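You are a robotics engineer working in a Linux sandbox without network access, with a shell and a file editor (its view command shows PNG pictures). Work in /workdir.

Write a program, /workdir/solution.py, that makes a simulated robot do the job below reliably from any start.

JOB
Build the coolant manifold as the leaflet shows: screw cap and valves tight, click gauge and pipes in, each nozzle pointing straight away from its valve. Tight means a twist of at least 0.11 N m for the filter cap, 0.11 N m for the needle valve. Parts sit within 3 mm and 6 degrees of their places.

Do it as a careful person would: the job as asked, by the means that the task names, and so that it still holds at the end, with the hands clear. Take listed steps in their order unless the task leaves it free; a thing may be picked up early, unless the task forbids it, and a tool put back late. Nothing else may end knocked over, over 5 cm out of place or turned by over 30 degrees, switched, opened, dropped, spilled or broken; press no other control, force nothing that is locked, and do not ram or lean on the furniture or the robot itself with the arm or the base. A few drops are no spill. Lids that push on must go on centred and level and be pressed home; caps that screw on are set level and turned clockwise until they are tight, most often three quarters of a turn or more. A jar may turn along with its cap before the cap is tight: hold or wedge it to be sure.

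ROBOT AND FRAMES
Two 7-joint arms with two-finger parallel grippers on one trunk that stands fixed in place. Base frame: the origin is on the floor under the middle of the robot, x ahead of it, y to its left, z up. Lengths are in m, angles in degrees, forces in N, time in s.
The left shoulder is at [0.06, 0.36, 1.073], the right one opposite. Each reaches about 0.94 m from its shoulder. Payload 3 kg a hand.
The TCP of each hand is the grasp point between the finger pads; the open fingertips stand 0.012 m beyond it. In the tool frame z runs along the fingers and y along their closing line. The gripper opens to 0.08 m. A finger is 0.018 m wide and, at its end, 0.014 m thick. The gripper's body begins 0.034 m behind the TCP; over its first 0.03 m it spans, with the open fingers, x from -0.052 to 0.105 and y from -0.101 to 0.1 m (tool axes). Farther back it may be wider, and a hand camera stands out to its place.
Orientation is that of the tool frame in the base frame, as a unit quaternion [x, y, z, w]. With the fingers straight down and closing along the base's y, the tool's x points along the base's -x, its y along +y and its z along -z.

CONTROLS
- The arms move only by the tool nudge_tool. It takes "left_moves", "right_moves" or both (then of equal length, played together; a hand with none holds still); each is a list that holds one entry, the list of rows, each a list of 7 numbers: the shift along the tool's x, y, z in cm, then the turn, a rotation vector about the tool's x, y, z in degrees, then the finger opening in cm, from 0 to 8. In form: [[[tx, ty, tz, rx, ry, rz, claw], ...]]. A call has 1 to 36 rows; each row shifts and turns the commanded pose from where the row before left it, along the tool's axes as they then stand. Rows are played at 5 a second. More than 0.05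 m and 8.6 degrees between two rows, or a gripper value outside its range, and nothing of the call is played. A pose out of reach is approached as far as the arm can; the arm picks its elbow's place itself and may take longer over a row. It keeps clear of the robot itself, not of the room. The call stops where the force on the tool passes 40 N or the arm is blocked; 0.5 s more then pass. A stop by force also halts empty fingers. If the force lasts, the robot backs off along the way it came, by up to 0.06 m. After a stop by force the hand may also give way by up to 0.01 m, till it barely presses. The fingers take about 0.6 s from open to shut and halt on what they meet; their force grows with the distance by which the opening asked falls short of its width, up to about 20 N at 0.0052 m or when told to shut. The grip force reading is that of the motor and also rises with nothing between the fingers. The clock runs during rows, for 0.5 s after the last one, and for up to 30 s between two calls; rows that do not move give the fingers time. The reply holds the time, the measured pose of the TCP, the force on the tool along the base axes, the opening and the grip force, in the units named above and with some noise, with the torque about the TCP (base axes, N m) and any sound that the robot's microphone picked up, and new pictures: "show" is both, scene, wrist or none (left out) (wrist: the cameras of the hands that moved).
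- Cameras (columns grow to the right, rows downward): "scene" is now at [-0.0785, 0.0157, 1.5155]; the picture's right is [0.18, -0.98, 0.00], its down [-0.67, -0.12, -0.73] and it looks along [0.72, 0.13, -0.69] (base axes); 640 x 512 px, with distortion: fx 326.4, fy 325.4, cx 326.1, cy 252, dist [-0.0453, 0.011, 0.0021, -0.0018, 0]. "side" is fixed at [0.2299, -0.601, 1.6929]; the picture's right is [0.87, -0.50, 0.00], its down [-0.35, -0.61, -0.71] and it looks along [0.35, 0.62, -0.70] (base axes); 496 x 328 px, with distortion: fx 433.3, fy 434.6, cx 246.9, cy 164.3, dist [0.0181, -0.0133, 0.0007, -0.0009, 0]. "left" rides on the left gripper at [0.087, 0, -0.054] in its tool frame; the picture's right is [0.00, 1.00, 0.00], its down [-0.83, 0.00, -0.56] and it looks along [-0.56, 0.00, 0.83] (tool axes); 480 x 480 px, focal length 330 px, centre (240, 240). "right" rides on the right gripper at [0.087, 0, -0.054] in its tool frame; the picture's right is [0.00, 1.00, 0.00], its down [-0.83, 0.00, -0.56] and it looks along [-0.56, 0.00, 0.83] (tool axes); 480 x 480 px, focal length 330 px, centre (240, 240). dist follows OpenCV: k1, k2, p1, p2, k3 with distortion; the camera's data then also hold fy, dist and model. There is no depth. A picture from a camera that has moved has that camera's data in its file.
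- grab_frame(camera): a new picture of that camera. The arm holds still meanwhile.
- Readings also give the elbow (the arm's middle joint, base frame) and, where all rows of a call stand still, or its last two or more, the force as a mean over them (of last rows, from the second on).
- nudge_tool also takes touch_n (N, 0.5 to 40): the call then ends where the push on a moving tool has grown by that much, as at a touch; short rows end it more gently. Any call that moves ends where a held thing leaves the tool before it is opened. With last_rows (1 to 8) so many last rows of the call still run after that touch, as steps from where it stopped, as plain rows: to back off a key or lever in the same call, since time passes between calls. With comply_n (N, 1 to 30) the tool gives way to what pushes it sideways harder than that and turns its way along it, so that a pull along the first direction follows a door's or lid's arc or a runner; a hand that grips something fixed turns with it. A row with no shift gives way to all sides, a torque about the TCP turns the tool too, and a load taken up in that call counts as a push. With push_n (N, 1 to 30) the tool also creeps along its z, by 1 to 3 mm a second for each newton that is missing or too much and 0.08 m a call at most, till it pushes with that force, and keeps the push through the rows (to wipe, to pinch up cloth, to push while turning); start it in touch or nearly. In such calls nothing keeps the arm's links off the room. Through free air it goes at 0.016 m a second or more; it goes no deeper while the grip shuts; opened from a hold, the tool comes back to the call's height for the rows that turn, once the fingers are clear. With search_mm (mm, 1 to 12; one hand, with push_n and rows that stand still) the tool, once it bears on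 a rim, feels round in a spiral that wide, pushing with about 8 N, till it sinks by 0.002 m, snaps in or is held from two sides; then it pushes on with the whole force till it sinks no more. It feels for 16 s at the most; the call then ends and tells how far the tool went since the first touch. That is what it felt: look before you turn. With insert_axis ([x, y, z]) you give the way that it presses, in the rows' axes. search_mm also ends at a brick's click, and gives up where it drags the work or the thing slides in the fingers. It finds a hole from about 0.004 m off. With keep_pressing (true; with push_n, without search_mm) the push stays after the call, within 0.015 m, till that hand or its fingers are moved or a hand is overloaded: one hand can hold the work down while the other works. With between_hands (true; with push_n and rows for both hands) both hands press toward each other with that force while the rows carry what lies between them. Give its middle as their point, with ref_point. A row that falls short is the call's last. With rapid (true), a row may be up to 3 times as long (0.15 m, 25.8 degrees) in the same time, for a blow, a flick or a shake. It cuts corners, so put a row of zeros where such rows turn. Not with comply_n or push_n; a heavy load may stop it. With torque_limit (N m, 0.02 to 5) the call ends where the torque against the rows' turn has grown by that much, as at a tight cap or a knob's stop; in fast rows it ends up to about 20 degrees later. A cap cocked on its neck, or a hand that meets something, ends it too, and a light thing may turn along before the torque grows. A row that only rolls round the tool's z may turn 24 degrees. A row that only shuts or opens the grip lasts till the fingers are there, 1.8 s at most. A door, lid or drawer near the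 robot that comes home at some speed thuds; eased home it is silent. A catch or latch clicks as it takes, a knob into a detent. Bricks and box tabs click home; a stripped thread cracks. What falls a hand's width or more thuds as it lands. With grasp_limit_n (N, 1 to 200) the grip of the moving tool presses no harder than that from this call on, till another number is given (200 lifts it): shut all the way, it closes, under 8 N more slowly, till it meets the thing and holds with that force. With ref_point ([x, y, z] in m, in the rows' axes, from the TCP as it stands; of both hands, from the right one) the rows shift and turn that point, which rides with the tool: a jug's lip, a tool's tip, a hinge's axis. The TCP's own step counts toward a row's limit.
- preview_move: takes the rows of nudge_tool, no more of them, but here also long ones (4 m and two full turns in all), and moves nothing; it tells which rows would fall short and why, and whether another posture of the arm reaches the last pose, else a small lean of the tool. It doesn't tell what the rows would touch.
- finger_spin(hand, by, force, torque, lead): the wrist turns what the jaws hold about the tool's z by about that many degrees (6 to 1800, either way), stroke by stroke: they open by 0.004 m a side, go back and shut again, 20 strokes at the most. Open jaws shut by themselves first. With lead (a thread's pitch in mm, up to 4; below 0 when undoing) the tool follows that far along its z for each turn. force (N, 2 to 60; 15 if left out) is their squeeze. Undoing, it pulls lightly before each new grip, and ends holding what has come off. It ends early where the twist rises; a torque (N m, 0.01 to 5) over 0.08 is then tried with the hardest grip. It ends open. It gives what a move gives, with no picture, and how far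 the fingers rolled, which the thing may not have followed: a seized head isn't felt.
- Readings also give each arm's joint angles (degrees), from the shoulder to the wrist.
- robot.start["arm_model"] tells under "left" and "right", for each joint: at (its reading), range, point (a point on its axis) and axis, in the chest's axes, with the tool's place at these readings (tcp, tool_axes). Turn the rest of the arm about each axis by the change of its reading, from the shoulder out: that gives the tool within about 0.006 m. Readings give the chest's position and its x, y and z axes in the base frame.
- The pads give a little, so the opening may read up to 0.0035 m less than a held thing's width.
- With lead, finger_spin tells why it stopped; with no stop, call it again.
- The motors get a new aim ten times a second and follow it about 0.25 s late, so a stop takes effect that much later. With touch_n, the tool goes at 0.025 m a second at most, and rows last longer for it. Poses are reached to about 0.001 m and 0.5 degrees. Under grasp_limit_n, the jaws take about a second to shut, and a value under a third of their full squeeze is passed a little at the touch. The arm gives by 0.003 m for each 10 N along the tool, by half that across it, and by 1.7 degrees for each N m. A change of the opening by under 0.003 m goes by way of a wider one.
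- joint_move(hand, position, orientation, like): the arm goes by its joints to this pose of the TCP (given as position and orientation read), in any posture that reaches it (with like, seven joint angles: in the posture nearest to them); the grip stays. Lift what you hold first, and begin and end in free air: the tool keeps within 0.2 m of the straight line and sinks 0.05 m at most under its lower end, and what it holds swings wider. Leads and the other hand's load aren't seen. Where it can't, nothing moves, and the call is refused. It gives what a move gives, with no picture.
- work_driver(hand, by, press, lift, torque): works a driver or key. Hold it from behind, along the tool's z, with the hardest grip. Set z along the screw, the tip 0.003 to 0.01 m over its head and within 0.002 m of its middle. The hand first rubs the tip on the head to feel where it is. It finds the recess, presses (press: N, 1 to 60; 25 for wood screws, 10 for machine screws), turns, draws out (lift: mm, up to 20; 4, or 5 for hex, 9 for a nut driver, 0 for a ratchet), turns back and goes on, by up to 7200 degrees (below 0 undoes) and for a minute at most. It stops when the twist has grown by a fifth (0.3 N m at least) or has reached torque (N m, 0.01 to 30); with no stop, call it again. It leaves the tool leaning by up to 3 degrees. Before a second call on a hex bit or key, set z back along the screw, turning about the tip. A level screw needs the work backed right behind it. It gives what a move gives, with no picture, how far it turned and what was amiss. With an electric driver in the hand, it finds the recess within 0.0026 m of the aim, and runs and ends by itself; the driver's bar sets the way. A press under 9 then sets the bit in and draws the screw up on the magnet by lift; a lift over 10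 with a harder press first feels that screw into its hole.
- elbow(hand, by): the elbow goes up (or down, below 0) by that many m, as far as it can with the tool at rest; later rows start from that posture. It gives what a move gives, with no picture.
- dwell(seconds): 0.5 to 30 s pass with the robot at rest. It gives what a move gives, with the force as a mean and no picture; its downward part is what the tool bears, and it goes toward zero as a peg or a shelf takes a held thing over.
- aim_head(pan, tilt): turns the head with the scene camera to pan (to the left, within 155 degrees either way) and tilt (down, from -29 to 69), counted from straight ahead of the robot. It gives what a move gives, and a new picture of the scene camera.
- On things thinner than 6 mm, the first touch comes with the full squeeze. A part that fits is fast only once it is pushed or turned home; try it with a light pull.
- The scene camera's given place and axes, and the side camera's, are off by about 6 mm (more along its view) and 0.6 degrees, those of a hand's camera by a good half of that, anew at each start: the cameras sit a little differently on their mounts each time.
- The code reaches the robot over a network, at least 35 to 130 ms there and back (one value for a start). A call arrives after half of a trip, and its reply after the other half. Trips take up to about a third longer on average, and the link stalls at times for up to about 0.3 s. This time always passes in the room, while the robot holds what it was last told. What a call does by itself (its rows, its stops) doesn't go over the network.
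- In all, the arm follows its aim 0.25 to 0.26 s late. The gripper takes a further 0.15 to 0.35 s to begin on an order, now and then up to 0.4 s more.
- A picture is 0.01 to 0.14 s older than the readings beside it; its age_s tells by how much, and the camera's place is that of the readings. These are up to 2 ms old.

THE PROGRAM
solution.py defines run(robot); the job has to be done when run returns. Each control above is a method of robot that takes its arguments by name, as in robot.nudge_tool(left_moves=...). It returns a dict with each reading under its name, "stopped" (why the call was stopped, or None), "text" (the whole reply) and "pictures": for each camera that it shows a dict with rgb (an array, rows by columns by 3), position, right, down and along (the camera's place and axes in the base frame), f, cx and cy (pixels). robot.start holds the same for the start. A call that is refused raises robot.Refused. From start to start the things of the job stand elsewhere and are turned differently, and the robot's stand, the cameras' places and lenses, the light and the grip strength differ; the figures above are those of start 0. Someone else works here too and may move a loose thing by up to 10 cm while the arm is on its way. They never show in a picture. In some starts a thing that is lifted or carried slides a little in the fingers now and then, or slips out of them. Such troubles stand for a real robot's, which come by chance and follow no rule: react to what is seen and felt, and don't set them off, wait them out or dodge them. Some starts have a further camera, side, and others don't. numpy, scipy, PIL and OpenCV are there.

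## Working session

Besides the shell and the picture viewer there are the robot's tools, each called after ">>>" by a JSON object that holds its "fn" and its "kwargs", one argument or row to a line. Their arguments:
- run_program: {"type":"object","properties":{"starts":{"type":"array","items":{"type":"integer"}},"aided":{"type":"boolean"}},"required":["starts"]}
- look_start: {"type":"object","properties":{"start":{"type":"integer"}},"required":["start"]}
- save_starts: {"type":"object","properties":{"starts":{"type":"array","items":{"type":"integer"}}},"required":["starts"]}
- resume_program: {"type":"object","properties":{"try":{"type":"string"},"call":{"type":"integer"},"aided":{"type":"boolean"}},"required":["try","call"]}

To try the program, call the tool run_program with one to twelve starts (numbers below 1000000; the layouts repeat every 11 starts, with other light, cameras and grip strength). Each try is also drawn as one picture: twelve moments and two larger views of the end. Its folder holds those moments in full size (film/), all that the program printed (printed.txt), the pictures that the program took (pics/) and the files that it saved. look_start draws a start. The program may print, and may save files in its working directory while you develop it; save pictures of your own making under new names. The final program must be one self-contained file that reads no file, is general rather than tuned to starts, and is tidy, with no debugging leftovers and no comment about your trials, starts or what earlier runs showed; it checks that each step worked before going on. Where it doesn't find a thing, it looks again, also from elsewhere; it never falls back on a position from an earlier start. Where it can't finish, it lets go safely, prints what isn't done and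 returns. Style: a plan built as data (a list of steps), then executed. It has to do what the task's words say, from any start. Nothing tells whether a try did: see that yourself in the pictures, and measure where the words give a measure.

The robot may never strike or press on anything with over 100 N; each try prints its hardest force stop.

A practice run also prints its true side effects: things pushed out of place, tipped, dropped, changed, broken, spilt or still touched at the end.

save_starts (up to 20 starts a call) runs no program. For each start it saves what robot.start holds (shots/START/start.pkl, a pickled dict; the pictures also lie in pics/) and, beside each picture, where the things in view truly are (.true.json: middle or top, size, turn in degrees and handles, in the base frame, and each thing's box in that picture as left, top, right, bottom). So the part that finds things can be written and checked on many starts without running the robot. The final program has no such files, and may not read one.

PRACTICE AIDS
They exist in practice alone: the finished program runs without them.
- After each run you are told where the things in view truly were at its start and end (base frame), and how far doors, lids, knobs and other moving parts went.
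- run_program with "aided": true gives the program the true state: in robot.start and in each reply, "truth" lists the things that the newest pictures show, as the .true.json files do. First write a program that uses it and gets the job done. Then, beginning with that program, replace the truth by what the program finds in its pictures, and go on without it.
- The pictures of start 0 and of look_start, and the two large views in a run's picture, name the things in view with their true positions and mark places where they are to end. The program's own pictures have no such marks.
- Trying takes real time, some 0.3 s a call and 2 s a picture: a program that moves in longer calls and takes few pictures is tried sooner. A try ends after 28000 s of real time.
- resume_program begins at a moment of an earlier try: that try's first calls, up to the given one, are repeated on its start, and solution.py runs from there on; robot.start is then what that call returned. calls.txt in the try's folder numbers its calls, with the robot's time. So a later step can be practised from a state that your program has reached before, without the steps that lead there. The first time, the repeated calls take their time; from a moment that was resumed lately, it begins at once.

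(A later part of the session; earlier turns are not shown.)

```bash
cd /workdir; cat src/25_plan.py src/30_bench.py
```

```text
# ---------------------------------------------------------------- the leaflet's steps

# hole: its place on the block. rim: the height above the table at which a part that is off centre catches.
# rest, home: the height of the part's foot when it is let down and when it is fast (all in mm).
# facing: where the part's x has to point on the block. lead: the thread's pitch in mm.
Step = namedtuple("Step", "title part hole rim rest home fastening facing lead")

PLAN = [
    Step("put the strainer into the neck", STRAINER, (-90, 0), 38, 6, 6, "drop", None, None),
    Step("screw the filter cap on", CAP, (-90, 0), 54, 35, 31, "screw", None, 2.0),
    Step("screw the first valve in", VALVE, (3, 18), 30, 24, 20, "screw", None, 1.0),
    Step("screw the second valve in", VALVE, (50, 18), 30, 24, 20, "screw", None, 1.0),
    Step("screw the third valve in", VALVE, (97, 18), 30, 24, 20, "screw", None, 1.0),
    Step("click the gauge in", GAUGE, (-40, 0), 30, 19, 18, "click", 0, None),
    Step("click the short pipe in", SHORT, (3, -18), 30, 11, 10, "click", -90, None),
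    Step("click the middle pipe in", MIDDLE, (50, -18), 30, 11, 10, "click", -90, None),
    Step("click the tall pipe in", TALL, (97, -18), 30, 11, 10, "click", -90, None),
]
TWIST = 0.14


def seat(step, height, facing=None):
    """The part's frame on the block."""
    return pose(np.array([*step.hole, height]) * MM, turn(UP, (step.facing or 0.0) if facing is None else facing))


# ---------------------------------------------------------------- what is where, and where a hand can go

HAND = np.array([[(-12, -101, -42), (12, 101, -34)], [(-21, -102, -64), (21, 102, -42)],
                 [(-34, -104, -115), (34, 104, -64)], [(-55, -55, -260), (55, 55, -115)],
                 [(-53, -18, -86), (-20, 18, -44)], [(68, -24, -92), (110, 24, -47)]]) * MM
MOVE_COST = 3.0
PLUMB = np.array([[0, 0, 0], [0, 0, 1.0]])

# sure: the grasp tells how the part is turned about its axis, so that the part can be made fast from it.
Grasp = namedtuple("Grasp", "cost arm tool opening sure")


def box_gap(frames, box, points):
    """For each frame, the least distance between points and a box that rides in it."""
    if not len(points):
        return np.full(len(frames), np.inf)
    into, points = np.float32(inverse(frames)), np.float32(points)
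    middle, half = np.float32(box.mean(-2)).reshape(-1, 3), np.float32(np.ptp(box, axis=-2) / 2).reshape(-1, 3)
    gaps = []
    for chunk in np.array_split(into, 1 + len(into) * len(points) // 100000):
        local = chunk[:, :3, :3] @ points.T + chunk[:, :3, 3:]
        gaps.append(np.min([(np.maximum(abs(local - m[:, None]) - h[:, None], 0) ** 2).sum(1).min(1, initial=9)
                            for m, h in zip(middle, half)], 0))
    return np.sqrt(np.concatenate(gaps))


def lowest(frames, box):
    """For each frame, the height of the lowest corner of its boxes above the table."""
    up = frames[:, 2, :3]
    middle, half = box.mean(-2).reshape(-1, 3), np.ptp(box, axis=-2).reshape(-1, 3) / 2
    return (up @ middle.T - abs(up) @ half.T).min(1) + frames[:, 2, 3] - TABLE_Z


def hand_boxes(opening):
    finger = np.array([[(-9.5, 0, -12), (9.5, 15, 12.3)], [(-11, 2, -34), (11, 27, -12)]]) * MM + LEFT * opening / 2
    return np.vstack([HAND, finger, finger * [1, -1, 1]])


def hand_gap(tools, opening, points, arm=None):
    """For each tool pose, the room between points and the hand, with the wrist if the arm is given."""
    if len(tools) and len(points):
        middle = tools[:, :3, 3].mean(0)
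        points = points[np.linalg.norm(points - middle, axis=1) < 0.33 + np.linalg.norm(tools[:, :3, 3] - middle, axis=1).max()]
    gap = box_gap(tools, hand_boxes(opening), points)
    if arm:
        back, z = tools[:, :3, 3] - 0.207 * tools[:, :3, 2], tools[:, :3, 2]
        inward = arm.model.shoulder + 0.15 * UP - back
        wrist = back + 0.088 * unit(inward - z * np.sum(inward * z, 1, keepdims=True))
        gap = np.minimum(gap, np.minimum(box_gap(pose(wrist), np.zeros((2, 3)), points), wrist[:, 2] - TABLE_Z) - 0.06)
    return gap


def lean_of(tools):
    return angle_between(tools[..., :3, 2], -UP)


class Thing:
    """A thing on the table. step is the step whose hole it sits in, sunk how much of its foot is hidden."""

    def __init__(self, kind, frame=None, sunk=0.0):
        self.kind, self.frame, self.sunk, self.step, self.fast = kind, frame, sunk, None, False

    @property
    def upright(self):
        return angle_between(self.frame[:3, 2], UP) < 12

    @property
    def middle(self):
        return carry(self.frame, self.kind.box.mean(0))


class Bench:
    """What the robot knows of the table, and the plans that follow from it. Nothing here moves."""

    def __init__(self, arms, table, leaflet):
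        self.arms, self.table = arms, table
        self.leaflet = np.vstack([leaflet + height * UP for height in np.arange(0.01, 0.32, 0.025)])
        self.block = Thing(BLOCK)
        self.holders = []
        self.unknown = TALL.box[1, 2] + 0.01
        self.parts = [Thing(step.part) for step in PLAN]

    def mounted(self):
        return [part for part in self.parts if part.step]

    def set_block(self, frame):
        for part in self.mounted():
            part.frame = frame @ inverse(self.block.frame) @ part.frame
        self.block.frame = frame

    def block_shape(self, without=None):
        """The block as it looks by now."""
        parts = [part for part in self.mounted() if part is not without]
        shape = sum((marks for hole, marks in HOLES.items() if all(p.step.hole != hole for p in self.mounted())), BLOCK.shape)
        for part in parts:
            shape += part.kind.shape.above(part.sunk).placed(inverse(self.block.frame) @ part.frame)
        return shape

    def obstacles(self, *without):
        things = [thing for thing in [self.block] + self.holders + self.parts
                  if thing.frame is not None and thing not in without]
        return np.vstack([self.leaflet] + [carry(thing.frame, thing.kind.points) for thing in things])

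    def table_margin(self, points):
        return np.min(np.array(TABLE_SIZE) / 2 - abs(carry(inverse(self.table), points.reshape(-1, 3))[:, :2]), 1).reshape(points.shape[:-1])

    def in_the_open(self, place):
        """Whether a place is on the table and not behind the leaflet's foot."""
        hidden = len(self.leaflet) and cv2.pointPolygonTest(cv2.convexHull(np.float32(self.leaflet[:, :2])), tuple(place[:2]), False) > 0
        return self.table_margin(place) > -0.01 and not hidden

    def route(self, arm, start, goal, opening, points, load=None, margin=20 * MM):
        """The lowest clear way between two poses, or None. load is a frame on the tool and a box in it."""
        def room(tools):
            gap = np.minimum(hand_gap(tools, opening, points, arm), lowest(tools, hand_boxes(opening)))
            if load:
                gap = np.minimum(gap, np.minimum(box_gap(tools @ load[0], load[1], points), lowest(tools @ load[0], load[1])))
            return gap

        need = min(margin, 0.8 * room(np.stack([start, goal])).min())
        for rise in (0, 0.02, 0.04, 0.06, 0.09, 0.12, 0.16, 0.22, 0.3):
            level = min(start[2, 3], goal[2, 3]) + rise
            up, over = raised(start, level), raised(goal, level)
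            half = arm.between(up, over, 0.02)
            half = half[len(half) // 2]
            for way in ([up, over], [up, pose(half[:3, 3], hand_axes(split_axes(half)[1])), over]):
                tools = np.concatenate([arm.between(a, b, 0.015) for a, b in zip(way, way[1:])])
                if room(tools).min() < need:
                    break
                if np.isfinite(arm.model.strain(np.concatenate([tools[1::2], way[1:]]), 2.0)).all():
                    return way[not np.any(up != start):] + [goal][:int(np.any(over != goal))]
        return None

    def rate(self, arm, tools, opening, points, rise, gap_needed=2.5 * MM):
        """The cost of poses that the hand comes down to from above; infinite where it can't."""
        cost = np.where(lowest(tools, hand_boxes(opening)) > 1 * MM, arm.model.strain(tools), np.inf)
        for height in (0, rise / 3, rise * 2 / 3, rise):
            live = np.flatnonzero(np.isfinite(cost))
            gap = hand_gap(shifted(tools[live], height * UP), opening, points, arm)
            cost[live] += np.where(gap > gap_needed, (0.6 if height else 2.0) * ramp(gap, 10 * MM, 0) ** 2, np.inf)
        live = np.flatnonzero(np.isfinite(cost))
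        cost[live] += 0.3 * arm.model.strain(shifted(tools[live], rise * UP))
        return cost

    def viewpoints(self, arm, target, distance, count, off_plumb=32.0, facing=None, unlike=None):
        """Poses from which the hand's camera sees a target, as different as is comfortable."""
        bearing = float(arm.model.bearing(target))
        yaw, lean, span = combinations(bearing + np.arange(-180, 180, 15), (-25, -12, 0, 12, 25, 40), (1, 1.3, 1.7))
        camera = pose(axes=hand_axes(yaw, lean, bearing)) @ CAMERA_MOUNT
        aim = unit(camera[:, :3, 2] - 0.08 * camera[:, :3, 1])
        tools = pose(target - aim * distance * span[:, None] - camera[:, :3, 3], hand_axes(yaw, lean, bearing))
        cost = arm.model.strain(tools) + ((angle_between(aim, -UP) - off_plumb) / 20) ** 2 + (lean / 40) ** 2 + 4 * (span - 1)
        cost += 0 if facing is None else (wrap(yaw - facing) / 40) ** 2
        cost += 0.2 * (wrap(yaw - split_axes(arm.tool)[1]) / 180) ** 2
        live = np.flatnonzero(np.isfinite(cost))
        gap = np.minimum(hand_gap(tools[live], OPEN, self.obstacles(), arm), lowest(tools[live], hand_boxes(OPEN)) - self.unknown)
        cost[live[gap < 0.025]] = np.inf
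        chosen = []
        for _ in range(count):
            if unlike is not None:
                cost += 6 * ramp(angle_between(aim, unlike), 48, 0) ** 2
            if np.isfinite(cost.min()):
                chosen.append((cost.min(), tools[cost.argmin()]))
                unlike = aim[cost.argmin()]
                cost[cost.argmin()] = np.inf
        return chosen

    def grasps(self, part, without=(), on_stem=False):
        """The ways to take a part where it is, the best first."""
        kind, frame = part.kind, part.frame
        on_stem = kind.bent and (on_stem or not part.upright)
        grip = carry(frame, UP * max(42 * MM, kind.grip[2] - 18 * MM) if on_stem else kind.grip)
        if part.upright:
            yaws = heading(frame[:3, 0]) + np.arange(0, 360, 180 if kind.bent and not on_stem else 15)
            leans = np.arange(-60, 61, 5) if kind.bent else (0, -10, 10, -20, 20, -30, 30, -40, 40, -48, 48)
        elif angle_between(frame[:3, 2], -UP) < 12:
            yaws, leans = np.arange(0, 360, 15), (-45, 45)
        else:
            yaws, leans = heading(frame[:3, 2]) + np.array([0, 180]), np.arange(-50, 51, 5)
        yaw, lean = combinations(yaws, leans)
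        axes = hand_axes(yaw, lean)
        points, own = self.obstacles(part, *without), carry(frame, kind.points)
        found = []
        for play, penalty in ((7 * MM, 0.0), (4 * MM, 1.0)):
            opening = kind.width + 1 * MM + 2 * play
            tools = pose(grip - 4 * MM * axes[:, :, 2], axes)
            tools = shifted(tools, UP * np.maximum(0, 1.6 * MM - lowest(tools, hand_boxes(opening)[len(HAND):]))[:, None])
            tilt = angle_between(-axes[:, :, 2], frame[:3, 2])
            base = penalty + (tilt / 40) ** 2 + (lean / 60) ** 2 + 0.5 * (tilt > 5)
            base[hand_gap(tools, opening, own) < 2 * MM] = np.inf
            if on_stem:
                base[hand_gap(tools, kind.width, own[kind.points[:, 0] > 9 * MM]) < 1.5 * MM] = np.inf
            elif kind.bent:
                base += 0.8 * (axes[:, :, 0] @ frame[:3, 0] > 0)
            for arm in self.arms:
                cost = base + self.rate(arm, tools, opening, points, 0.045)
                found += [Grasp(c, arm, tool, opening, part.upright and not on_stem) for c, tool in zip(cost, tools) if np.isfinite(c)]
            if found and min(grasp.cost for grasp in found) < 2:
                break
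        return sorted(found, key=lambda grasp: grasp.cost)

    def put_costs(self, arm, part, in_hand, frames, without=()):
        """The tool poses that bring a held part to frames, and their costs."""
        tools = frames @ inverse(in_hand)
        cost = self.rate(arm, tools, part.kind.width + 7 * MM, self.obstacles(part, *without), 0.05, 1.5 * MM)
        return tools, np.where(lean_of(tools) < 62, cost, np.inf)

    def seat_frames(self, step, any_facing=False):
        facings = np.arange(0, 360, 15.0) if step.facing is None or any_facing else np.array([step.facing], float)
        return self.block.frame @ seat(step, step.home, facings)

    def transfer(self, part, grasps, frames):
        """The best grasp that also lets the part down at one of the frames: (cost, grasp, frame), or None."""
        best = None
        for arm in self.arms:
            seen, own = set(), []
            for grasp in grasps:
                in_hand = inverse(grasp.tool) @ part.frame
                key = round(in_hand[0, 2], 2) if len(frames) > 1 else len(own)
                if grasp.arm is arm and key not in seen and len(own) * len(frames) < 400:
                    seen.add(key)
                    own.append((grasp, in_hand))
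            if own:
                in_hands = np.repeat([in_hand for _, in_hand in own], len(frames), 0)
                _, cost = self.put_costs(arm, part, in_hands, np.tile(frames, (len(own), 1, 1)))
                cost += np.repeat([grasp.cost for grasp, _ in own], len(frames))
                if np.isfinite(cost.min()) and (not best or cost.min() < best[0]):
                    best = (cost.min(), own[cost.argmin() // len(frames)][0], frames[cost.argmin() % len(frames)])
        return best

    def free_spots(self, part, step):
        """Bare places on the table from which a part can go on to its seat with the hand upright."""
        spots = Patch(self.table, np.array(TABLE_SIZE) / 2 - 0.07, 0.03).places.reshape(-1, 3)
        points = self.obstacles(part)
        room = box_gap(pose(spots), PLUMB, points)
        tall = box_gap(pose(spots), PLUMB, points[points[:, 2] > TABLE_Z + 0.07])
        hole = carry(self.block.frame, seat(step, 0)[:3, 3])
        cost = np.min([reach_cost(arm, spots) + reach_cost(arm, hole) for arm in self.arms], 0)
        cost += np.where(room > 0.055, 2 * ramp(room, 0.1, 0.05) + 2 * ramp(tall, 0.2, 0.1), np.inf)
        cost += 4 * np.linalg.norm(spots - part.middle, axis=1)
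        chosen = []
        while len(chosen) < 6 and np.isfinite(cost.min()):
            chosen.append(spots[cost.argmin()])
            cost[np.linalg.norm(spots - chosen[-1], axis=1) < 0.07] = np.inf
        return chosen

    def block_costs(self, frames, steps):
        """For frames of the block: the cost of each of the steps to come, infinite where it can't be done."""
        loose = [part for part in self.parts if not part.step and part.frame is not None]
        points = self.obstacles(self.block, *self.mounted())
        tall = points[points[:, 2] > TABLE_Z + 0.07]
        costs, takers = [], {}
        for index, step in enumerate(steps):
            holes = carry(frames, seat(step, 0)[:3, 3])
            part = [part for part in loose if part.kind is step.part][sum(s.part is step.part for s in steps[:index]):][:1]
            gone = [other for other in loose if other.kind in [s.part for s in steps[:index]] and other.kind.bent]
            gone += [self.block, *self.mounted()]
            grasps = (self.grasps(part[0], gone) or self.grasps(part[0], gone, True)) if part else []
            if step.part.bent and grasps and grasps[0].sure:
                cost = np.full(len(frames), np.inf)
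                live = np.flatnonzero(np.isfinite(np.sum(costs, 0))) if costs else np.arange(len(frames))
                others = np.vstack([carry(seat(s, s.home), s.part.points) for s in PLAN[:PLAN.index(step)]] + [BLOCK.points])
                tools = np.array([seat(step, step.home) @ inverse(part[0].frame) @ grasp.tool for grasp in grasps])
                fits = np.flatnonzero(hand_gap(tools, step.part.width + 7 * MM, others) > 3 * MM)
                for which in fits[:4]:
                    there = frames[live] @ tools[which]
                    arm = grasps[which].arm
                    own = arm.model.strain(there)
                    fine = np.isfinite(own)
                    own[fine] += arm.model.strain(shifted(there[fine], 0.05 * UP))
                    own[fine] += np.where(hand_gap(there[fine], 0.02, tall[::3], arm) > 0.025, 0, np.inf)
                    cost[live] = np.minimum(cost[live], 0.6 * own + grasps[which].cost - grasps[0].cost)
            else:
                cost = np.min([reach_cost(arm, holes) + min([5.0 if grasps else 0.0] + [g.cost - grasps[0].cost for g in grasps if g.arm is arm])
                               for arm in self.arms], 0)
                room = box_gap(pose(holes), PLUMB, tall[::3])
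                cost += np.where(room > 0.115, ramp(room, 0.15, 0.115), np.inf)
            costs.append(cost)
        return np.array(costs).T

    def block_goals(self, steps):
        """Free places for the block, the best first: (frame, the number of steps that it serves, cost).

        Its own place is among them, and comes cheaper by the trouble of a move.
        """
        spots = Patch(self.table @ pose(-0.15 * AHEAD), (0.15, 0.55), 0.025).places.reshape(-1, 3)
        spots = spots[np.isfinite(np.min([reach_cost(arm, spots) for arm in self.arms], 0))]
        index, yaw = combinations(np.arange(len(spots)), heading(self.table[:3, 0]) + np.arange(0, 360, 15))
        frames = pose(spots[index.astype(int)], turn(UP, yaw))
        edge = self.table_margin(carry(frames, np.c_[(*combinations((-115, 115), (-32, 32), [0]),)] * MM)).min(1)
        frames, edge = frames[edge > 0.025], edge[edge > 0.025]
        points = self.obstacles(self.block, *self.mounted()) * [1, 1, 0] + TABLE_Z * UP
        room = box_gap(frames, BLOCK.box, np.unique((points * 2).round(2) / 2, axis=0))
        trouble = (MOVE_COST + 4 * ramp(room, 0.05, 0.02) ** 2 + 2 * ramp(edge, 0.06, 0.02) ** 2
                   + 4 * np.linalg.norm(frames[:, :3, 3] - self.block.frame[:3, 3], axis=1)
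                   + angle_between(frames[:, :3, 0], self.block.frame[:3, 0]) / 180)
        frames = np.concatenate([self.block.frame[None], frames[room > 0.025]])
        left = np.arange(len(steps))[::-1]
        total = np.cumsum(self.block_costs(frames, steps), 1) + (left > 0) * (MOVE_COST + 2 + 0.6 * left)
        total += np.append(0, trouble[room > 0.025])[:, None]
        order = [i for i in np.argsort(total.min(1)) if np.isfinite(total[i].min())]
        return [(frames[i] if i else self.block.frame, total[i].argmin() + 1, total[i].min()) for i in order]

    def block_grasps(self, frame, spots, tilts=(0,)):
        """Grasps across the block at a frame; each tool pose is given on the block."""
        x, z, yaw, lean, tilt = combinations(spots, (19, 26), (0, 180), (0, -15, 15, -30, 30, -45, 45), tilts)
        tools = pose(np.c_[x, 0 * x, z] * MM, turn(AHEAD, tilt) @ hand_axes(yaw, lean))
        tools = shifted(tools, UP * np.maximum(0, 3 * MM - lowest(frame @ tools, hand_boxes(OPEN)))[:, None])
        points = np.vstack([self.obstacles(self.block, *self.mounted())]
                           + [carry(frame @ inverse(self.block.frame) @ p.frame, p.kind.points) for p in self.mounted()]
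                           + [carry(frame, BLOCK.points[BLOCK.points[:, 2] > 0.032])])
        base = (lean / 40) ** 2 + (tilt / 8) ** 2 + (z - 19) / 20 + abs(x - np.mean(spots)) / 40
        return tools, [base + self.rate(arm, frame @ tools, OPEN, points, 0.06) for arm in self.arms]

    def plan_carry(self, goals):
        """How to lift the block to one of the goals: (grasp, the tool's pose there, steps served), or None."""
        tools, here = self.block_grasps(self.block.frame, [BLOCK_BALANCE])
        if not np.isfinite(here).any():
            return None
        options, tried = [], []
        for frame, served, cost in goals:
            if len(tried) > 60 or (options and cost > min(option[0] for option in options) - np.min(here) - 0.5):
                break
            if frame is self.block.frame or any(np.abs(frame - other)[:3].dot([0.1, 0.1, 0, 1]).max() < 0.03 for other in tried):
                continue
            tried.append(frame)
            both = np.array(here) + self.block_grasps(frame, [BLOCK_BALANCE])[1]
            options += [(cost + both[side, i], self.arms[side], tools[i], frame, served) for side, i in np.argwhere(np.isfinite(both))]
        points = self.obstacles(self.block, *self.mounted())
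        for cost, arm, tool, frame, served in sorted(options, key=lambda option: option[0])[:20]:
            start, goal = self.block.frame @ tool, frame @ tool
            if self.route(arm, shifted(start, 8 * MM * UP), shifted(goal, 8 * MM * UP), 0.064, points, (inverse(tool), BLOCK.box)):
                return Grasp(cost, arm, start, OPEN, True), goal, served
        return None

    def plan_pull(self):
        """How to draw a block that is too far for lifting nearer: (grasp, the tool's pose then), or None."""
        tools, costs = self.block_grasps(self.block.frame, np.arange(-100, 101, 20), (0, -8, 8, -14, 14))
        points = self.obstacles(self.block, *self.mounted())
        best = (0.015, None)
        for arm, cost in zip(self.arms, costs):
            if np.isfinite(cost.min()):
                tool = self.block.frame @ tools[cost.argmin()]
                for aside in (0, -25, 25, -50, 50):
                    shifts = toward(arm.model.bearing(self.block.frame[:3, 3]) + 180 + aside) * np.arange(0, 0.091, 0.01)[:, None]
                    room = box_gap(shifted(self.block.frame[None].repeat(len(shifts), 0), shifts), BLOCK.box, points)
                    clear = (room > min(0.015, room[0] - 1 * MM)) & (hand_gap(pose(tool[:3, 3] + shifts, tool[:3, :3]), 0.07, points, arm) > 4 * MM)
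                    clear &= np.isfinite(arm.model.strain(pose(tool[:3, 3] + shifts, tool[:3, :3])))
                    shift = shifts[max(0, np.cumprod(clear).sum() - 1)]
                    gain = np.linalg.norm(shift) * math.cos(math.radians(aside)) / (1 + cost.min() / 10)
                    if gain > best[0]:
                        best = (gain, (Grasp(cost.min(), arm, tool, OPEN, False), shifted(tool, shift)))
        return best[1]


def reach_cost(arm, places):
    """The cost of working at places with the fingers straight down."""
    distance = np.linalg.norm((places - arm.model.shoulder)[..., :2], axis=-1)
    return np.where((distance > 0.36) & (distance < 0.765), 1.5 * ramp(distance, 0.68, 0.765) ** 2 + ramp(distance, 0.5, 0.36), np.inf)
```

```bash
cd /workdir; cat src/40_scout.py
```

```text
# ---------------------------------------------------------------- moving about and looking

GOOD_FIT = 0.42


class Scout:
    """Takes the hands about the table, and keeps the bench's picture of it true."""

    def __init__(self, robot):
        self.robot = robot
        self.arms = [Arm(robot, side) for side in ("left", "right")]
        self.pan = float(robot.start["head pan, tilt"][0])
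        self.bench = None
        self.busy = None
        self.held = None
        self.sightings = {arm: [] for arm in self.arms}

    def park(self, arm):
        side = 1 if arm.side == "left" else -1
        bearing = self.pan + 55 * side
        goal = pose((arm.model.shoulder + 0.40 * toward(bearing)) * [1, 1, 0] + 1.12 * UP, hand_axes(bearing - 45 * side))
        if arm is self.busy:
            self.go(arm, goal)
        else:
            arm.move(raised(arm.tool, 1.1), goal)
        self.busy = None

    def go(self, arm, goal, without=(), step=0.035):
        """Takes a hand, and what it holds, to a pose by a clear way. The other hand makes room."""
        if self.busy not in (None, arm):
            self.park(self.busy)
        self.busy = arm
        load = None
        if self.held:
            without, load = (*without, self.held.thing), (self.held.frame, self.held.thing.kind.box)
        points = self.bench.obstacles(*without)
        way = self.bench.route(arm, arm.tool, goal, max(arm.width, arm.opening), points, load)
        if way is None:
            top = pose((arm.model.shoulder + 0.55 * toward(arm.model.bearing(goal[:3, 3]))) * [1, 1, 0] + 1.03 * UP,
                       hand_axes(split_axes(goal)[1]))
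            way = [raised(arm.tool, 0.96), top, raised(goal, 0.96), goal]
        arm.move(*way, step=step)

    def look_at(self, target, distance, count=1, arm=None, **wishes):
        """Pictures of a place from different sides, by the given hand or the one that has it easiest."""
        arms = [self.held.arm] if self.held else [arm] if arm else [a for a in self.arms if self.sightings[a]] or self.arms
        options = [(self.bench.viewpoints(arm, target, distance, count, **wishes), arm) for arm in arms]
        poses, arm = min(options, key=lambda o: sum(cost - 50 for cost, _ in o[0]) + 0.7 * (o[1] is not self.busy))
        views = []
        for _, tool in sorted(poses, key=lambda p: arm.model.roll(split_axes(p[1])[1], target)):
            if not self.held:
                arm.opening = OPEN
            try:
                self.go(arm, tool)
            except Setback as trouble:
                if "out of reach" not in str(trouble):
                    raise
            views.append(arm.look())
        return views

    def sweep(self, aside=0.0, distance=0.40):
        """Pictures of all the front of the table."""
        facing = heading(self.bench.table[:3, 0]) + aside
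        return [view for y in np.linspace(0.48, -0.48, 6) for view in self.look_at(
            carry(self.bench.table, [-0.13, y, 0.03]), distance, off_plumb=22.0, facing=facing)]

    @property
    def front(self):
        return Patch(self.bench.table @ pose(-0.11 * AHEAD), (0.24, 0.6))

    def calibrate(self, arm, distance):
        """Works out from the block's holes how the hand's camera really sits."""
        bench = self.bench
        views = self.look_at(bench.block.middle, distance, 3, arm)
        if views and not self.see_block(views, 0.25):
            raise Setback("the block is not where it was")
        seen = [sighting for sighting in (sight_block(bench.block_shape(), bench.block.frame, view) for view in views) if sighting]
        if len(seen) > 1:
            mount, miss = fit_mount(self.sightings[arm] + [(bench.block.frame, seen)])
            if miss > 0.8:
                raise Setback("the pictures of the block don't agree")
            arm.mount = mount
            self.sightings[arm].append((bench.block.frame, seen))
            self.see_block(views)

    def survey(self):
        """Finds the table and everything on it."""
        for arm in self.arms:
            self.park(arm)
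        table, leaflet = find_table(View(self.robot.aim_head(pan=self.pan, tilt=40)["pictures"]["scene"]))
        bench = self.bench = Bench(self.arms, table, leaflet)
        views = self.sweep()
        if not self.spot_block(views, self.front):
            self.find_block()
        for arm in self.arms[::-1]:
            for _ in range(3):
                try:
                    self.calibrate(arm, 0.25)
                    break
                except Setback:
                    self.find_block()
        bench.arms = [arm for arm in self.arms if self.sightings[arm]]
        for aside in (50, -50, None):
            self.spot_holders(views, self.front)
            self.spot_parts([part for part in bench.parts if part.frame is None], views, self.front)
            if aside is None or (len(bench.holders) == 2 and all(part.frame is not None for part in bench.parts)):
                break
            views = self.sweep(aside, 0.34)
        bench.unknown = 0.045

    def see_block(self, views, least=GOOD_FIT, without=None):
        """Measures the block near where it was; tells whether it is there."""
        bench = self.bench
        frame, quality = fit_shape(bench.block_shape(without), bench.block.frame, views, [10, 10, 0, 0, 0, 3], (8, 5, 3, 2, 1, 1))
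        log("block", quality, frame, bench.block.frame)
        if quality > least:
            bench.set_block(frame)
        return quality > least

    def spot_block(self, views, patch):
        bench = self.bench
        known = bench.block.frame is not None
        found = find_plates(BLOCK, bench.block_shape() if known else sum(HOLES.values(), BLOCK.shape), views, patch)
        if found and found[0][1] > 0.5:
            bench.set_block(found[0][0])
            return True
        return False

    def find_block(self):
        """Looks for the block round where it was, then all over the table."""
        block = self.bench.block
        if block.frame is not None:
            views = self.look_at(block.middle, 0.32, 1, off_plumb=20.0)
            if self.see_block(views, 0.6) or self.spot_block(views, Patch(block.frame, (0.3, 0.3))):
                return
        for aside in (40, -40):
            if self.spot_block(self.sweep(aside), self.front):
                return
        raise Setback("the block is not to be found")

    def spot_holders(self, views, patch):
        """Finds the two holders, and the pipes that stand in theirs."""
        bench = self.bench
        for plate in (VALVE_HOLDER, PIPE_HOLDER):
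            found = [frame for frame, quality in find_plates(plate, plate.shape, views, patch)
                     if quality > 0.62 and np.linalg.norm(frame[:3, 3] - bench.block.frame[:3, 3]) > 0.06]
            if found:
                bench.holders = [holder for holder in bench.holders if holder.kind is not plate] + [Thing(plate, found[0])]
        pipes = [part for part in bench.parts if part.kind.bent and not part.step and (part.frame is None or part.sunk)]
        for holder in bench.holders:
            if holder.kind is PIPE_HOLDER and pipes:
                close = self.look_at(holder.middle + 0.05 * UP, 0.30, 2, off_plumb=45.0)
                for pipe, (frame, quality) in zip(pipes, find_pipes([pipe.kind for pipe in pipes], holder.frame, close)):
                    log(pipe.kind.name, quality, frame, pipe.frame)
                    pipe.frame, pipe.sunk = (frame, 20 * MM) if quality > GOOD_FIT else (None, 0.0)

    def spot_parts(self, wanted, views, patch, level=0.0):
        """Looks for parts in pictures, and gives those that are found their frames."""
        bench = self.bench
        hits = [(quality, frame, kind) for kind in {part.kind: None for part in wanted} for frame, quality in find_parts(
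            kind, views, patch, [(shifted(rest, level * UP), key) for rest, key in kind.rests], 6) if quality > GOOD_FIT]
        wanted = list(wanted)
        for quality, frame, kind in sorted(hits, key=lambda hit: -hit[0]):
            part = next((part for part in wanted if part.kind is kind), None)
            middle = carry(frame, kind.points.mean(0))
            if part and box_gap(pose(middle)[None], np.zeros((2, 3)), bench.obstacles(*wanted))[0] > 8 * MM and bench.in_the_open(middle):
                log(kind.name, quality, frame, part.frame)
                part.frame, part.sunk = frame, 0.0
                wanted.remove(part)
        return not wanted

    def see_part(self, part, views):
        """Measures a part near where it was; tells whether it is there."""
        kind = part.kind
        if len(views) < 2:
            freedom = [5, 5, 0, 0, 0, 0 if part.upright and not kind.bent else 8]
        elif part.upright and not part.sunk:
            freedom = [5, 5, 0, 0, 0, 0]
        else:
            freedom = [5, 5, 1.5, 3, 3, 8]
        frame, quality = fit_shape(kind.shape.above(part.sunk), part.frame, views, freedom, (6, 4, 2, 1, 1), pivot=kind.grip)
        log(kind.name, quality, frame, part.frame)
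        if quality > GOOD_FIT:
            part.frame = read_dial(frame, views) if kind is GAUGE and part.upright else frame
        return quality > GOOD_FIT

    def find_part(self, part):
        """Looks for a part round where it was, then all over the table."""
        part.step, searches = None, []
        if part.frame is not None:
            place = part.middle * [1, 1, 0] + (TABLE_Z + 0.02) * UP
            searches.append(lambda: (self.look_at(place, 0.30, 2, off_plumb=25.0), Patch(pose(place), (0.22, 0.22))))
        searches += [lambda aside=aside: (self.sweep(aside, 0.36), self.front) for aside in (0, 50, -50)]
        for search in searches:
            views, patch = search()
            if not self.see_block(views) and any(view.sees(self.bench.block.middle) for view in views):
                self.spot_block(views, patch)
            if part.kind.bent and part.sunk:
                self.spot_holders(views, patch)
                if part.frame is not None:
                    return
            if any(self.spot_parts([part], views, patch, level) for level in (0.0, 0.03, 0.02)):
                return
        part.frame = None
        raise Setback("the %s is not to be found" % part.kind.name)
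```

```bash
cd /workdir; cat src/50_build.py; cat dev.py mont.py
```

```text
# ---------------------------------------------------------------- building

# frame: the held thing's frame on the tool.
Held = namedtuple("Held", "arm thing frame sure")
HOVER = 45 * MM


def between_pads(frame, kind, sure):
    """A part's frame on the tool once the pads have centred it and squared it up."""
    z = unit(frame[:3, 2] * [1, 0, 1])
    x = frame[:3, 0] * ([1, 0, 1] if kind.bent and sure else 1)
    x = unit(x - z * (x @ z))
    axes = np.column_stack([x, np.cross(z, x), z])
    touch = UP * inverse(frame)[2, 3]
    return pose(carry(frame, touch) * [1, 0, 1] - axes @ touch, axes)


class Builder(Scout):
    """Does the steps of the plan."""

    def __init__(self, robot):
        super().__init__(robot)
        self.served = []

    # ---- the hand's small moves

    def feel(self, arm, goal, force, step=2.5 * MM):
        """Goes straight to a pose unless it touches something; tells whether it did."""
        stopped = arm.play(arm.rows([goal], step) + arm.still(1), touch_n=force)
        log("feel", stopped, arm.force)
        if stopped and "touch" not in stopped:
            raise Setback("the %s arm stopped: %s" % (arm.side, stopped))
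        return bool(stopped)

    def press(self, arm, force, seconds, **options):
        arm.play(arm.still(round(5 * seconds)), push_n=force, insert_axis=(-UP @ arm.tool[:3, :3]).tolist(), **options)
        log("press", arm.reply["stopped"], arm.force, arm.heard)

    def close_on(self, arm, tool, width, slack=2.5 * MM):
        """Comes down to a pose with the fingers open and shuts them on something of a known width."""
        arm.settle(raised(tool, arm.tool[2, 3]), 1.2 * MM)
        if self.feel(arm, shifted(tool, 1.5 * MM * UP), 5, 4 * MM):
            raise Setback("the fingers met something on their way down")
        arm.settle(tool)
        if abs(arm.grip(0) - width) > slack:
            raise Setback("the fingers closed to %.1f mm instead of %.1f" % (arm.width / MM, width / MM))

    def let_go(self, arm, play=3.5 * MM, rise=HOVER):
        self.held = None
        arm.grip(arm.width + 2 * play)
        arm.move(shifted(arm.tool, rise * UP), step=0.012)

    # ---- the block

    def grip_block(self, grasp):
        arm, block = grasp.arm, self.bench.block
        on_block = inverse(block.frame) @ grasp.tool
        arm.opening = OPEN
        self.go(arm, shifted(grasp.tool, 0.06 * UP))
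        if not self.see_block([arm.look()]):
            raise Setback("the block is not where it was")
        self.close_on(arm, block.frame @ on_block, 64 * MM, 3 * MM if grasp.sure else 9 * MM)
        self.held = Held(arm, block, inverse(arm.tool) @ block.frame, True)

    def release_block(self):
        arm = self.held.arm
        if lowest((arm.tool @ self.held.frame)[None], BLOCK.box)[0] > 1 * MM:
            self.feel(arm, shifted(arm.tool, (TABLE_Z - 1 * MM - (arm.tool @ self.held.frame)[2, 3]) * UP), 8)
        frame = arm.tool @ self.held.frame
        self.bench.set_block(pose(frame[:3, 3] * [1, 1, 0] + TABLE_Z * UP, turn(UP, heading(frame[:3, 0]))))
        self.let_go(arm, 0.01, 0.06)

    def place_block(self, steps):
        """Sees to it that the block lies where the hands can work on it."""
        bench = self.bench
        goals = bench.block_goals(steps)
        carry_plan = None if goals and goals[0][0] is bench.block.frame else bench.plan_carry(goals)
        staying = [served for frame, served, _ in goals if frame is bench.block.frame]
        if carry_plan:
            grasp, goal, served = carry_plan
            arm = grasp.arm
            log("carry", grasp.cost, goal, grasp.tool, served)
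            self.grip_block(grasp)
            arm.move(shifted(arm.tool, 10 * MM * UP), step=3 * MM)
            log("lifted", arm.force, arm.reply[arm.side + "_ft_torque"])
            self.go(arm, shifted(goal, 10 * MM * UP), bench.mounted(), step=0.02)
            self.release_block()
            self.served = steps[:served]
            self.calibrate(arm, 0.19)
        elif staying:
            self.served = steps[:staying[0]]
        else:
            pull = bench.plan_pull()
            if not pull:
                raise Setback("there is no way to bring the block within reach")
            grasp, goal = pull
            log("pull", grasp.cost, goal, grasp.tool)
            self.grip_block(grasp)
            grasp.arm.move(shifted(grasp.arm.tool, goal[:3, 3] - grasp.tool[:3, 3]), step=6 * MM)
            self.release_block()
            self.find_block()

    # ---- the parts

    def table_frames(self, part, step, upright=True):
        rest = next(rest for rest, _ in part.kind.rests if (rest[2, 2] > 0.99) == upright)
        return [pose(spot * [1, 1, 0], turn(UP, np.arange(0, 360, 15.0))) @ rest for spot in self.bench.free_spots(part, step)]

    def choose_grasp(self, part, step):
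        """A grasp that goes straight to the seat if there is one, else one that gets the part nearer to it."""
        bench = self.bench
        grasps = bench.grasps(part)
        plan = bench.transfer(part, [grasp for grasp in grasps if grasp.sure or step.facing is None], bench.seat_frames(step))
        if part.step:
            return plan and plan[1]
        if not plan or plan[0] > 9:
            grasps = sorted(grasps + bench.grasps(part, on_stem=True), key=lambda g: g.cost) if part.kind.bent and part.upright else grasps
            other = bench.transfer(part, grasps, bench.seat_frames(step, True))
            plan = other if other and (not plan or other[0] + 4 < plan[0]) else plan
        for upright in (False,) if part.kind.bent else (True, False):
            for frames in () if plan else self.table_frames(part, step, upright):
                plan = plan or bench.transfer(part, grasps, frames)
        return plan and plan[1]

    def take(self, part, step):
        """Measures a part from two sides and picks it up."""
        grasp = self.choose_grasp(part, step)
        if not grasp:
            self.served = []
            raise Setback("there is no way to take the %s" % part.kind.name)
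        arm, planned = grasp.arm, part.frame
        views = self.look_at(part.middle, 0.24 if part.kind.bent else 0.19, 1, arm, unlike=(grasp.tool @ CAMERA_MOUNT)[:3, 2])
        for hovering in (False, True):
            if hovering:
                arm.opening = grasp.opening
                self.go(arm, shifted(tool, HOVER * UP))
                views.append(arm.look())
            if views and not self.see_part(part, views):
                return self.find_part(part)
            axis = 0 if abs(planned[2, 2]) > 0.95 else 2
            spin = turn(UP, heading(part.frame[:3, axis]) - heading(planned[:3, axis]) if axis or part.kind.bent else 0.0)
            tool = pose(carry(part.frame @ inverse(planned), grasp.tool[:3, 3]), spin @ grasp.tool[:3, :3])
            if part.kind is GAUGE and not axis:
                tool = shifted(grasp.tool, part.frame[:3, 3] - planned[:3, 3])
            tool = shifted(tool, UP * max(0.0, 1.5 * MM - lowest(tool[None], hand_boxes(grasp.opening))[0]))
            if np.linalg.norm(tool[:3, 3] - grasp.tool[:3, 3]) > 8 * MM or angle_between(part.frame[:3, 0], planned[:3, 0]) > 15:
                return None
        log("grasp", grasp.cost, arm.side, lean_of(tool), grasp.sure)
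        self.close_on(arm, tool, part.kind.width)
        in_hand = between_pads(inverse(arm.tool) @ part.frame, part.kind, grasp.sure)
        dump("closed", arm, part, in_hand)
        if part.step and self.feel(arm, shifted(arm.tool, 5 * MM * UP), 3, 1 * MM):
            self.let_go(arm)
            part.fast = True
            return None
        self.held = Held(arm, part, in_hand, grasp.sure)
        rise = part.sunk + 25 * MM
        part.step, part.sunk = None, 0.0
        arm.move(shifted(arm.tool, rise * UP), step=6 * MM)
        return None

    def see_held(self, view):
        """Measures how the part now sits between the pads."""
        arm, part, in_hand, sure = self.held
        frame, quality = fit_shape(part.kind.shape, view.tool @ in_hand, [view], [3, 0.5, 3, 0, 3, 0], (6, 4, 2, 1, 0.7, 0.7),
                                   view.tool[:3, :3], inverse(in_hand)[:3, 3])
        log("held", quality, inverse(view.tool) @ frame, in_hand)
        dump("held", arm, part, in_hand, view)
        if quality > GOOD_FIT and (np.linalg.norm((frame - view.tool @ in_hand)[:3, 3]) > 2 * MM):
            self.held = Held(arm, part, inverse(view.tool) @ frame, sure)

    def tool_for(self, frame):
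        return frame @ inverse(self.held.frame)

    def put(self, step):
        """Brings the held part to its seat, or, where that can't be done, to a better place on the table."""
        bench = self.bench
        arm, part, in_hand, sure = self.held
        for any_facing in (False, True) if sure or step.facing is None else (True,):
            frames = bench.seat_frames(step, any_facing)
            _, cost = bench.put_costs(arm, part, in_hand, frames)
            if np.isfinite(cost.min()):
                facing = heading((inverse(bench.block.frame) @ frames[cost.argmin()])[:3, 0])
                return self.insert(step, facing, not any_facing)
        return self.set_down(step)

    def set_down(self, step):
        arm, part, in_hand, _ = self.held
        for upright in (False,) if part.kind.bent else (True, False):
            for frames in self.table_frames(part, step, upright):
                _, cost = self.bench.put_costs(arm, part, in_hand, shifted(frames, 2 * MM * UP))
                if np.isfinite(cost.min()):
                    frame = frames[cost.argmin()]
                    self.go(arm, self.tool_for(shifted(frame, 15 * MM * UP)))
                    self.see_held(arm.look())
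                    arm.settle(self.tool_for(shifted(frame, 5 * MM * UP)))
                    self.feel(arm, self.tool_for(shifted(frame, -1 * MM * UP)), 1.5, 0.7 * MM)
                    part.frame = frame
                    return self.let_go(arm, 6 * MM)
        raise Setback("there is no place to put the %s" % part.kind.name)

    def insert(self, step, facing, for_good):
        """Lets the held part down into its hole and, if it is held right for that, makes it fast."""
        bench = self.bench
        arm, part = self.held[:2]

        def above(height):
            return self.tool_for(bench.block.frame @ seat(step, height, facing))

        def foot():
            return ((arm.tool @ self.held.frame)[2, 3] - TABLE_Z) / MM

        self.go(arm, above(step.rim + 15), step=0.025)
        view, planned = arm.look(), above(0)
        self.see_held(view)
        if not self.see_block([view]):
            return self.find_block()
        if np.linalg.norm((above(0) - planned)[:2, 3]) > 10 * MM:
            return None
        arm.heard = ""
        arm.settle(above(step.rim + 5), 0.5 * MM)
        self.feel(arm, above(step.rest + (0 if for_good else 1)), 3, 1.5 * MM)
        log("down", foot())
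        if foot() > (step.rim + step.rest) / 2:
            self.press(arm, 8 if for_good else 2, 2, search_mm=4)
            log("searched", foot(), arm.reply["text"][-300:])
        if for_good and step.fastening == "click" and "snap" not in arm.heard:
            self.press(arm, 12, 2)
        log("in", foot(), arm.heard)
        if foot() > step.rest + 3:
            arm.move(shifted(arm.tool, (step.rim + 15 - foot()) * MM * UP), step=5 * MM)
            raise Setback("the %s doesn't go into its hole" % part.kind.name)
        part.step, part.fast = step, step.fastening == "drop" or "snap" in arm.heard
        self.seat_part(part, step.home if part.fast else step.rest, facing)
        if step.fastening == "screw" and lean_of(arm.tool) < 3:
            self.held = None
            return self.spin(arm, part)
        return self.let_go(arm)

    def seat_part(self, part, height, facing=None):
        part.frame = self.bench.block.frame @ seat(part.step, height, facing)
        part.sunk = max(0.0, (38 if part.kind is STRAINER else 30) - height) * MM

    def screw(self, part):
        """Takes a part that sits on its thread with the hand upright, and screws it tight."""
        bench, kind = self.bench, part.kind
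        tools = pose(carry(part.frame, kind.grip) + 4 * MM * UP, hand_axes(np.arange(0, 360, 15.0)))
        opening = kind.width + 12 * MM
        costs = np.array([bench.rate(arm, tools, opening, bench.obstacles(part), HOVER) + 0.5 * (arm is not self.busy) for arm in bench.arms])
        if not np.isfinite(costs.min()):
            self.served = []
            raise Setback("the %s is out of reach for screwing" % kind.name)
        side, index = np.unravel_index(costs.argmin(), costs.shape)
        arm, on_block = bench.arms[side], inverse(bench.block.frame) @ tools[index]
        arm.opening = opening
        self.go(arm, shifted(tools[index], HOVER * UP))
        if not self.see_block([arm.look()]):
            return self.find_block()
        self.close_on(arm, bench.block.frame @ on_block, kind.width)
        return self.spin(arm, part)

    def spin(self, arm, part):
        step = part.step
        for _ in range(3):
            reply = arm.note(self.robot.finger_spin(hand=arm.side, by=1800, force=15, torque=TWIST, lead=step.lead))
            log("spin", reply["stopped"], reply.get("fingers rolled"), reply.get("strokes"), arm.tool[:3, 3], arm.width, arm.heard)
            if reply["stopped"]:
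                break
        arm.opening = arm.width
        part.fast = "torque asked for" in str(reply["stopped"])
        self.seat_part(part, step.home if part.fast else step.rest)
        self.let_go(arm, 2 * MM)

    def check(self, part):
        """Looks whether a part sits at its place, and notes how it does sit."""
        bench, step = self.bench, part.step
        views = self.look_at(part.middle, 0.21, 1, self.busy, off_plumb=40.0)
        if not self.see_block(views, without=part):
            self.find_block()
            views = self.look_at(part.middle, 0.21, 1, off_plumb=40.0)
            self.see_block(views, without=part)
        frame, quality = fit_shape(part.kind.shape.above(part.sunk), part.frame, views, [0.3, 0.3, 4, 0, 0, 10 * part.kind.bent], (5, 3, 2, 1, 1))
        log("check", quality, frame, part.frame)
        dump("check", self.busy, part, part.frame, views[0])
        if quality < GOOD_FIT:
            part.fast = False
            return self.find_part(part)
        part.frame = read_dial(frame, views) if part.kind is GAUGE else frame
        off = inverse(bench.block.frame @ seat(step, step.home)) @ part.frame
        log("off", off[2, 3], heading(off[:3, 0]))
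        if off[2, 3] > 2.5 * MM:
            part.fast = False
        return None

    def part_for(self, step):
        bench = self.bench
        if self.held:
            return self.held.thing
        own = [part for part in bench.parts if part.step is step]
        loose = [part for part in bench.parts if part.kind is step.part and not part.step]
        hole = carry(bench.block.frame, seat(step, 0)[:3, 3])
        return (own or sorted(loose, key=lambda part: 9 if part.frame is None else np.linalg.norm(part.middle - hole)))[0]

    def advance(self, step):
        """Does the next thing that a step needs; tells whether the step is done."""
        part = self.part_for(step)
        if self.held:
            self.put(step)
        elif part.frame is None:
            self.find_part(part)
        elif step not in self.served:
            self.place_block(PLAN[PLAN.index(step):])
        elif part.step and step.fastening == "screw":
            self.screw(part)
        else:
            self.take(part, step)
        if part.step and not self.held:
            self.check(part)
        return part.step is step and part.fast

    def recover(self):
        """After a setback: notes what is still in the hand, frees the hand if it is empty, and finds the block."""
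        arm = self.busy
        if not arm:
            return
        arm.play(arm.still(2))
        held = self.held
        if held and held.thing is self.bench.block:
            self.release_block()
        elif not held or arm.width < held.thing.kind.width - 3 * MM:
            self.let_go(arm, 5 * MM if not held else 0.0)
            if held:
                held.thing.frame = arm.tool @ held.frame
                self.find_part(held.thing)
        self.find_block()

    def do(self, step):
        setbacks = 0
        for _ in range(30):
            try:
                if setbacks < 0:
                    setbacks = -setbacks
                    self.recover()
                if self.advance(step):
                    return True
            except (Setback, self.robot.Refused) as trouble:
                print("  setback: %s" % trouble)
                log("SETBACK", trouble)
                setbacks = -abs(setbacks) - 1
                if setbacks < -4:
                    break
        return False


def run(robot):
    builder = Builder(robot)
    builder.survey()
    for number, step in enumerate(PLAN):
        if not builder.do(step):
            print("Not done: " + "; ".join(step.title for step in PLAN[number:]))
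            break
        log("Done: " + step.title)
    if builder.busy:
        builder.park(builder.busy)
"""offline helpers"""
import sys,glob,json,time; sys.path.insert(0,'/workdir')
from geo import load
import sol
from sol import *
from mont import mont
class FArm:
    def __init__(s,side): s.side=side; s.mount=CAMERA_MOUNT.copy(); s.width=OPEN
def mk(f,arm=None,gap=None):
    p=load(f); v=View(p,arm); v.rgb=p['rgb']; v.name=f.split('/')[-1][:-4]
    if gap is not None: v.gap=gap
    return v
def truth(layout):
    things={}
    for f in glob.glob(f'/workdir/shots/{layout%11}/pics/*.true.json'):
        for t in json.load(open(f))['things']: things[(t['name'],tuple(t['centre']))]=t
    return list(things.values())
def draw(view,items,scale=2,crop=True,reach=1):
    im=cv2.resize(np.ascontiguousarray(view.rgb[:,:,::-1]),None,fx=scale,fy=scale,interpolation=cv2.INTER_CUBIC); A=[]
    im=np.clip((im/255.)**.75*255,0,255).astype(np.uint8)
    for shape,frame in items:
        P,px,n,c=match_edges(shape,frame,view,reach*MM); q=view.project(carry(frame,P)); A.append(q)
        for a,b,w in zip(q,px,c):
            ok=w*np.exp(-(np.linalg.norm(a-b)/1.2)**2)>.5
            cv2.circle(im,tuple(np.int32((a+.5)*scale*4-2)),4,(0,255,0) if ok else (255,0,255),-1,cv2.LINE_AA,2)
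    A=np.vstack(A)
    if crop and len(A):
        lo=np.maximum(A.min(0)-12,0)*scale; hi=(A.max(0)+12)*scale; im=im[int(lo[1]):int(hi[1]),int(lo[0]):int(hi[0])]
    return np.ascontiguousarray(im[::-1,::-1])
import pickle
class FakeRobot:
    def __init__(s,layout): s.start=pickle.load(open(f'/workdir/shots/{layout}/start.pkl','rb'))
def fake_bench(layout):
    rb=FakeRobot(layout); arms=[Arm(rb,k) for k in('left','right')]
    T,leaf=find_table(mk(f'/workdir/runs/008_start{layout+11}/pics/011_scene.png'))
    b=Bench(arms,T,leaf); TR=truth(layout); feet=[]
    for x in TR:
        c=np.array(x['centre']); F=pose([*c[:2],.74],turn(UP,x['yaw']))
        if 'block' in x['name']: b.block.frame=F@pose([.0155,0,0])
        elif x['name']=='valve holder': b.holders.append(Thing(VALVE_HOLDER,F))
        elif 'holder' not in x['name']:
            p=[p for p in b.parts if p.kind.name==x['name'] and p.frame is None][0]
            if p.kind.bent: p.frame=F@pose([0,0,.006],turn(UP,-90))@pose([-.0235,0,0]); feet.append(p.frame[:3,3])
            elif x['tilt']>20:
                r=[r for r,k in p.kind.rests if abs(angle_between(r[:3,2],UP)-x['tilt'])<6][0]; az={3:-15,10:60}[layout] if c[1]>.4 else 200
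                p.frame=pose([*c[:2],0],turn(UP,az+90))@shifted(r,-carry(r,p.kind.box.mean(0))*[1,1,0])
            else: p.frame=F
    feet=np.array(feet); d=feet[feet[:,1].argmax()]-feet[feet[:,1].argmin()]
    b.holders.append(Thing(PIPE_HOLDER,pose([*feet.mean(0)[:2],.74],turn(UP,heading(d)))))
    if len(b.holders)<2: b.holders.append(Thing(VALVE_HOLDER,pose([.765,-.245,.74],turn(UP,45))))
    return b
def plot(b,extra=[]):
    im=np.zeros((300,420,3),np.uint8); I=inverse(b.table)
    def dot(P,c):
        for x,y,_ in carry(I,P): cv2.circle(im,(int(210-y*333),int(130-x*333)),0,c,-1)
    dot(b.obstacles(),(200,200,200)); dot(carry(b.table,np.array([(x,y,0) for x in(-.35,.35) for y in np.arange(-.6,.6,.01)])),(0,100,0))
    for P,c in extra: dot(P,c)
    return im
import cv2,numpy as np,sys,glob
def mont(fs,out,cols=3,scale=1.0,flip=True,crop=None):
    ims=[]
    for f in fs:
        i=cv2.imread(f) if isinstance(f,str) else f
        if flip and isinstance(f,str) and ('left' in f.split('/')[-1] or 'right' in f.split('/')[-1]): i=i[::-1,::-1]
        if crop: i=i[crop[1]:crop[3],crop[0]:crop[2]]
        i=cv2.resize(np.ascontiguousarray(i),None,fx=scale,fy=scale,interpolation=cv2.INTER_CUBIC if scale>1 else cv2.INTER_AREA)
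        if isinstance(f,str): cv2.putText(i,f.split('/')[-1][:-4],(3,14),0,.5,(0,255,255),1)
        ims.append(i)
    H=max(i.shape[0] for i in ims);W=max(i.shape[1] for i in ims)
    ims=[cv2.copyMakeBorder(i,0,H-i.shape[0],0,W-i.shape[1],0) for i in ims]
    while len(ims)%cols: ims.append(np.zeros_like(ims[0]))
    cv2.imwrite(out,np.vstack([np.hstack(ims[k:k+cols]) for k in range(0,len(ims),cols)]))
```

>>> {"fn": "run_program", "kwargs": {
  "starts": [4]
}}

```text
start 4: the program ran to its end; ended at 330 s after 147 calls; force stops 0; side effects: mf strainer is still touched; picture: runs/009_start4/film.png
truly, at the start (base frame, m): manifold block middle [0.728, 0.068, 0.759], turned 4.0 degrees; gauze strainer middle [0.648, -0.119, 0.764], turned 104.0 degrees; filter cap middle [0.607, -0.24, 0.756], turned -135.0 degrees; pressure gauge middle [0.606, 0.436, 0.766], turned 54.0 degrees; needle valve middle [0.848, 0.313, 0.758], turned -81.0 degrees; short nozzle pipe middle [0.834, -0.178, 0.784], turned 56.0 degrees; needle valve middle [0.773, 0.142, 0.758], turned 139.0 degrees; middle nozzle pipe middle [0.816, -0.219, 0.797], turned 81.0 degrees; needle valve middle [0.789, 0.276, 0.758], turned 162.0 degrees; tall nozzle pipe middle [0.859, -0.124, 0.809], turned 66.0 degrees; pipe holder middle [0.814, -0.164, 0.753], turned -114.0 degrees; valve holder middle [0.715, 0.41, 0.75], turned -90.0 degrees
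truly, at the end (base frame, m): manifold block middle [0.634, 0.064, 0.759], turned 89.0 degrees; gauze strainer middle [0.235, 0.72, 1.097], turned -177.0 degrees; filter cap middle [0.607, -0.24, 0.756], turned -135.0 degrees; pressure gauge middle [0.606, 0.436, 0.766], turned 54.0 degrees; needle valve middle [0.848, 0.313, 0.758], turned -81.0 degrees; short nozzle pipe middle [0.834, -0.178, 0.784], turned 56.0 degrees; needle valve middle [0.773, 0.142, 0.758], turned 139.0 degrees; middle nozzle pipe middle [0.816, -0.219, 0.797], turned 81.0 degrees; needle valve middle [0.789, 0.276, 0.758], turned 162.0 degrees; tall nozzle pipe middle [0.859, -0.124, 0.809], turned 66.0 degrees
  setback: the right arm stopped: stopped in row 7 (right hand): the force on the tool changed by as much as was asked; the commanded pose now lies on the row's line, as far along as the tool got
  setback: the right arm stopped: stopped in row 7 (right hand): the force on the tool changed by as much as was asked; the commanded pose now lies on the row's line, as far along as the tool got
  setback: the left arm stopped: stopped in row 8 (left hand): the force on the tool changed by as much as was asked; the commanded pose now lies on the row's line, as far along as the tool got
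  setback: the left arm stopped: stopped in row 8 (left hand): the force on the tool changed by as much as was asked; the commanded pose now lies on the row's line, as far along as the tool got
  setback: the left arm stopped: stopped in row 7 (left hand): the force on the tool changed by as much as was asked; the commanded pose now lies on the row's line, as far along as the tool got
Not done: put the strainer into the neck; screw the filter cap on; screw the first valve in; screw the second valve in; screw the third valve in; click the gauge in; click the short pipe in; click the middle pipe in; click the tall pipe in
```

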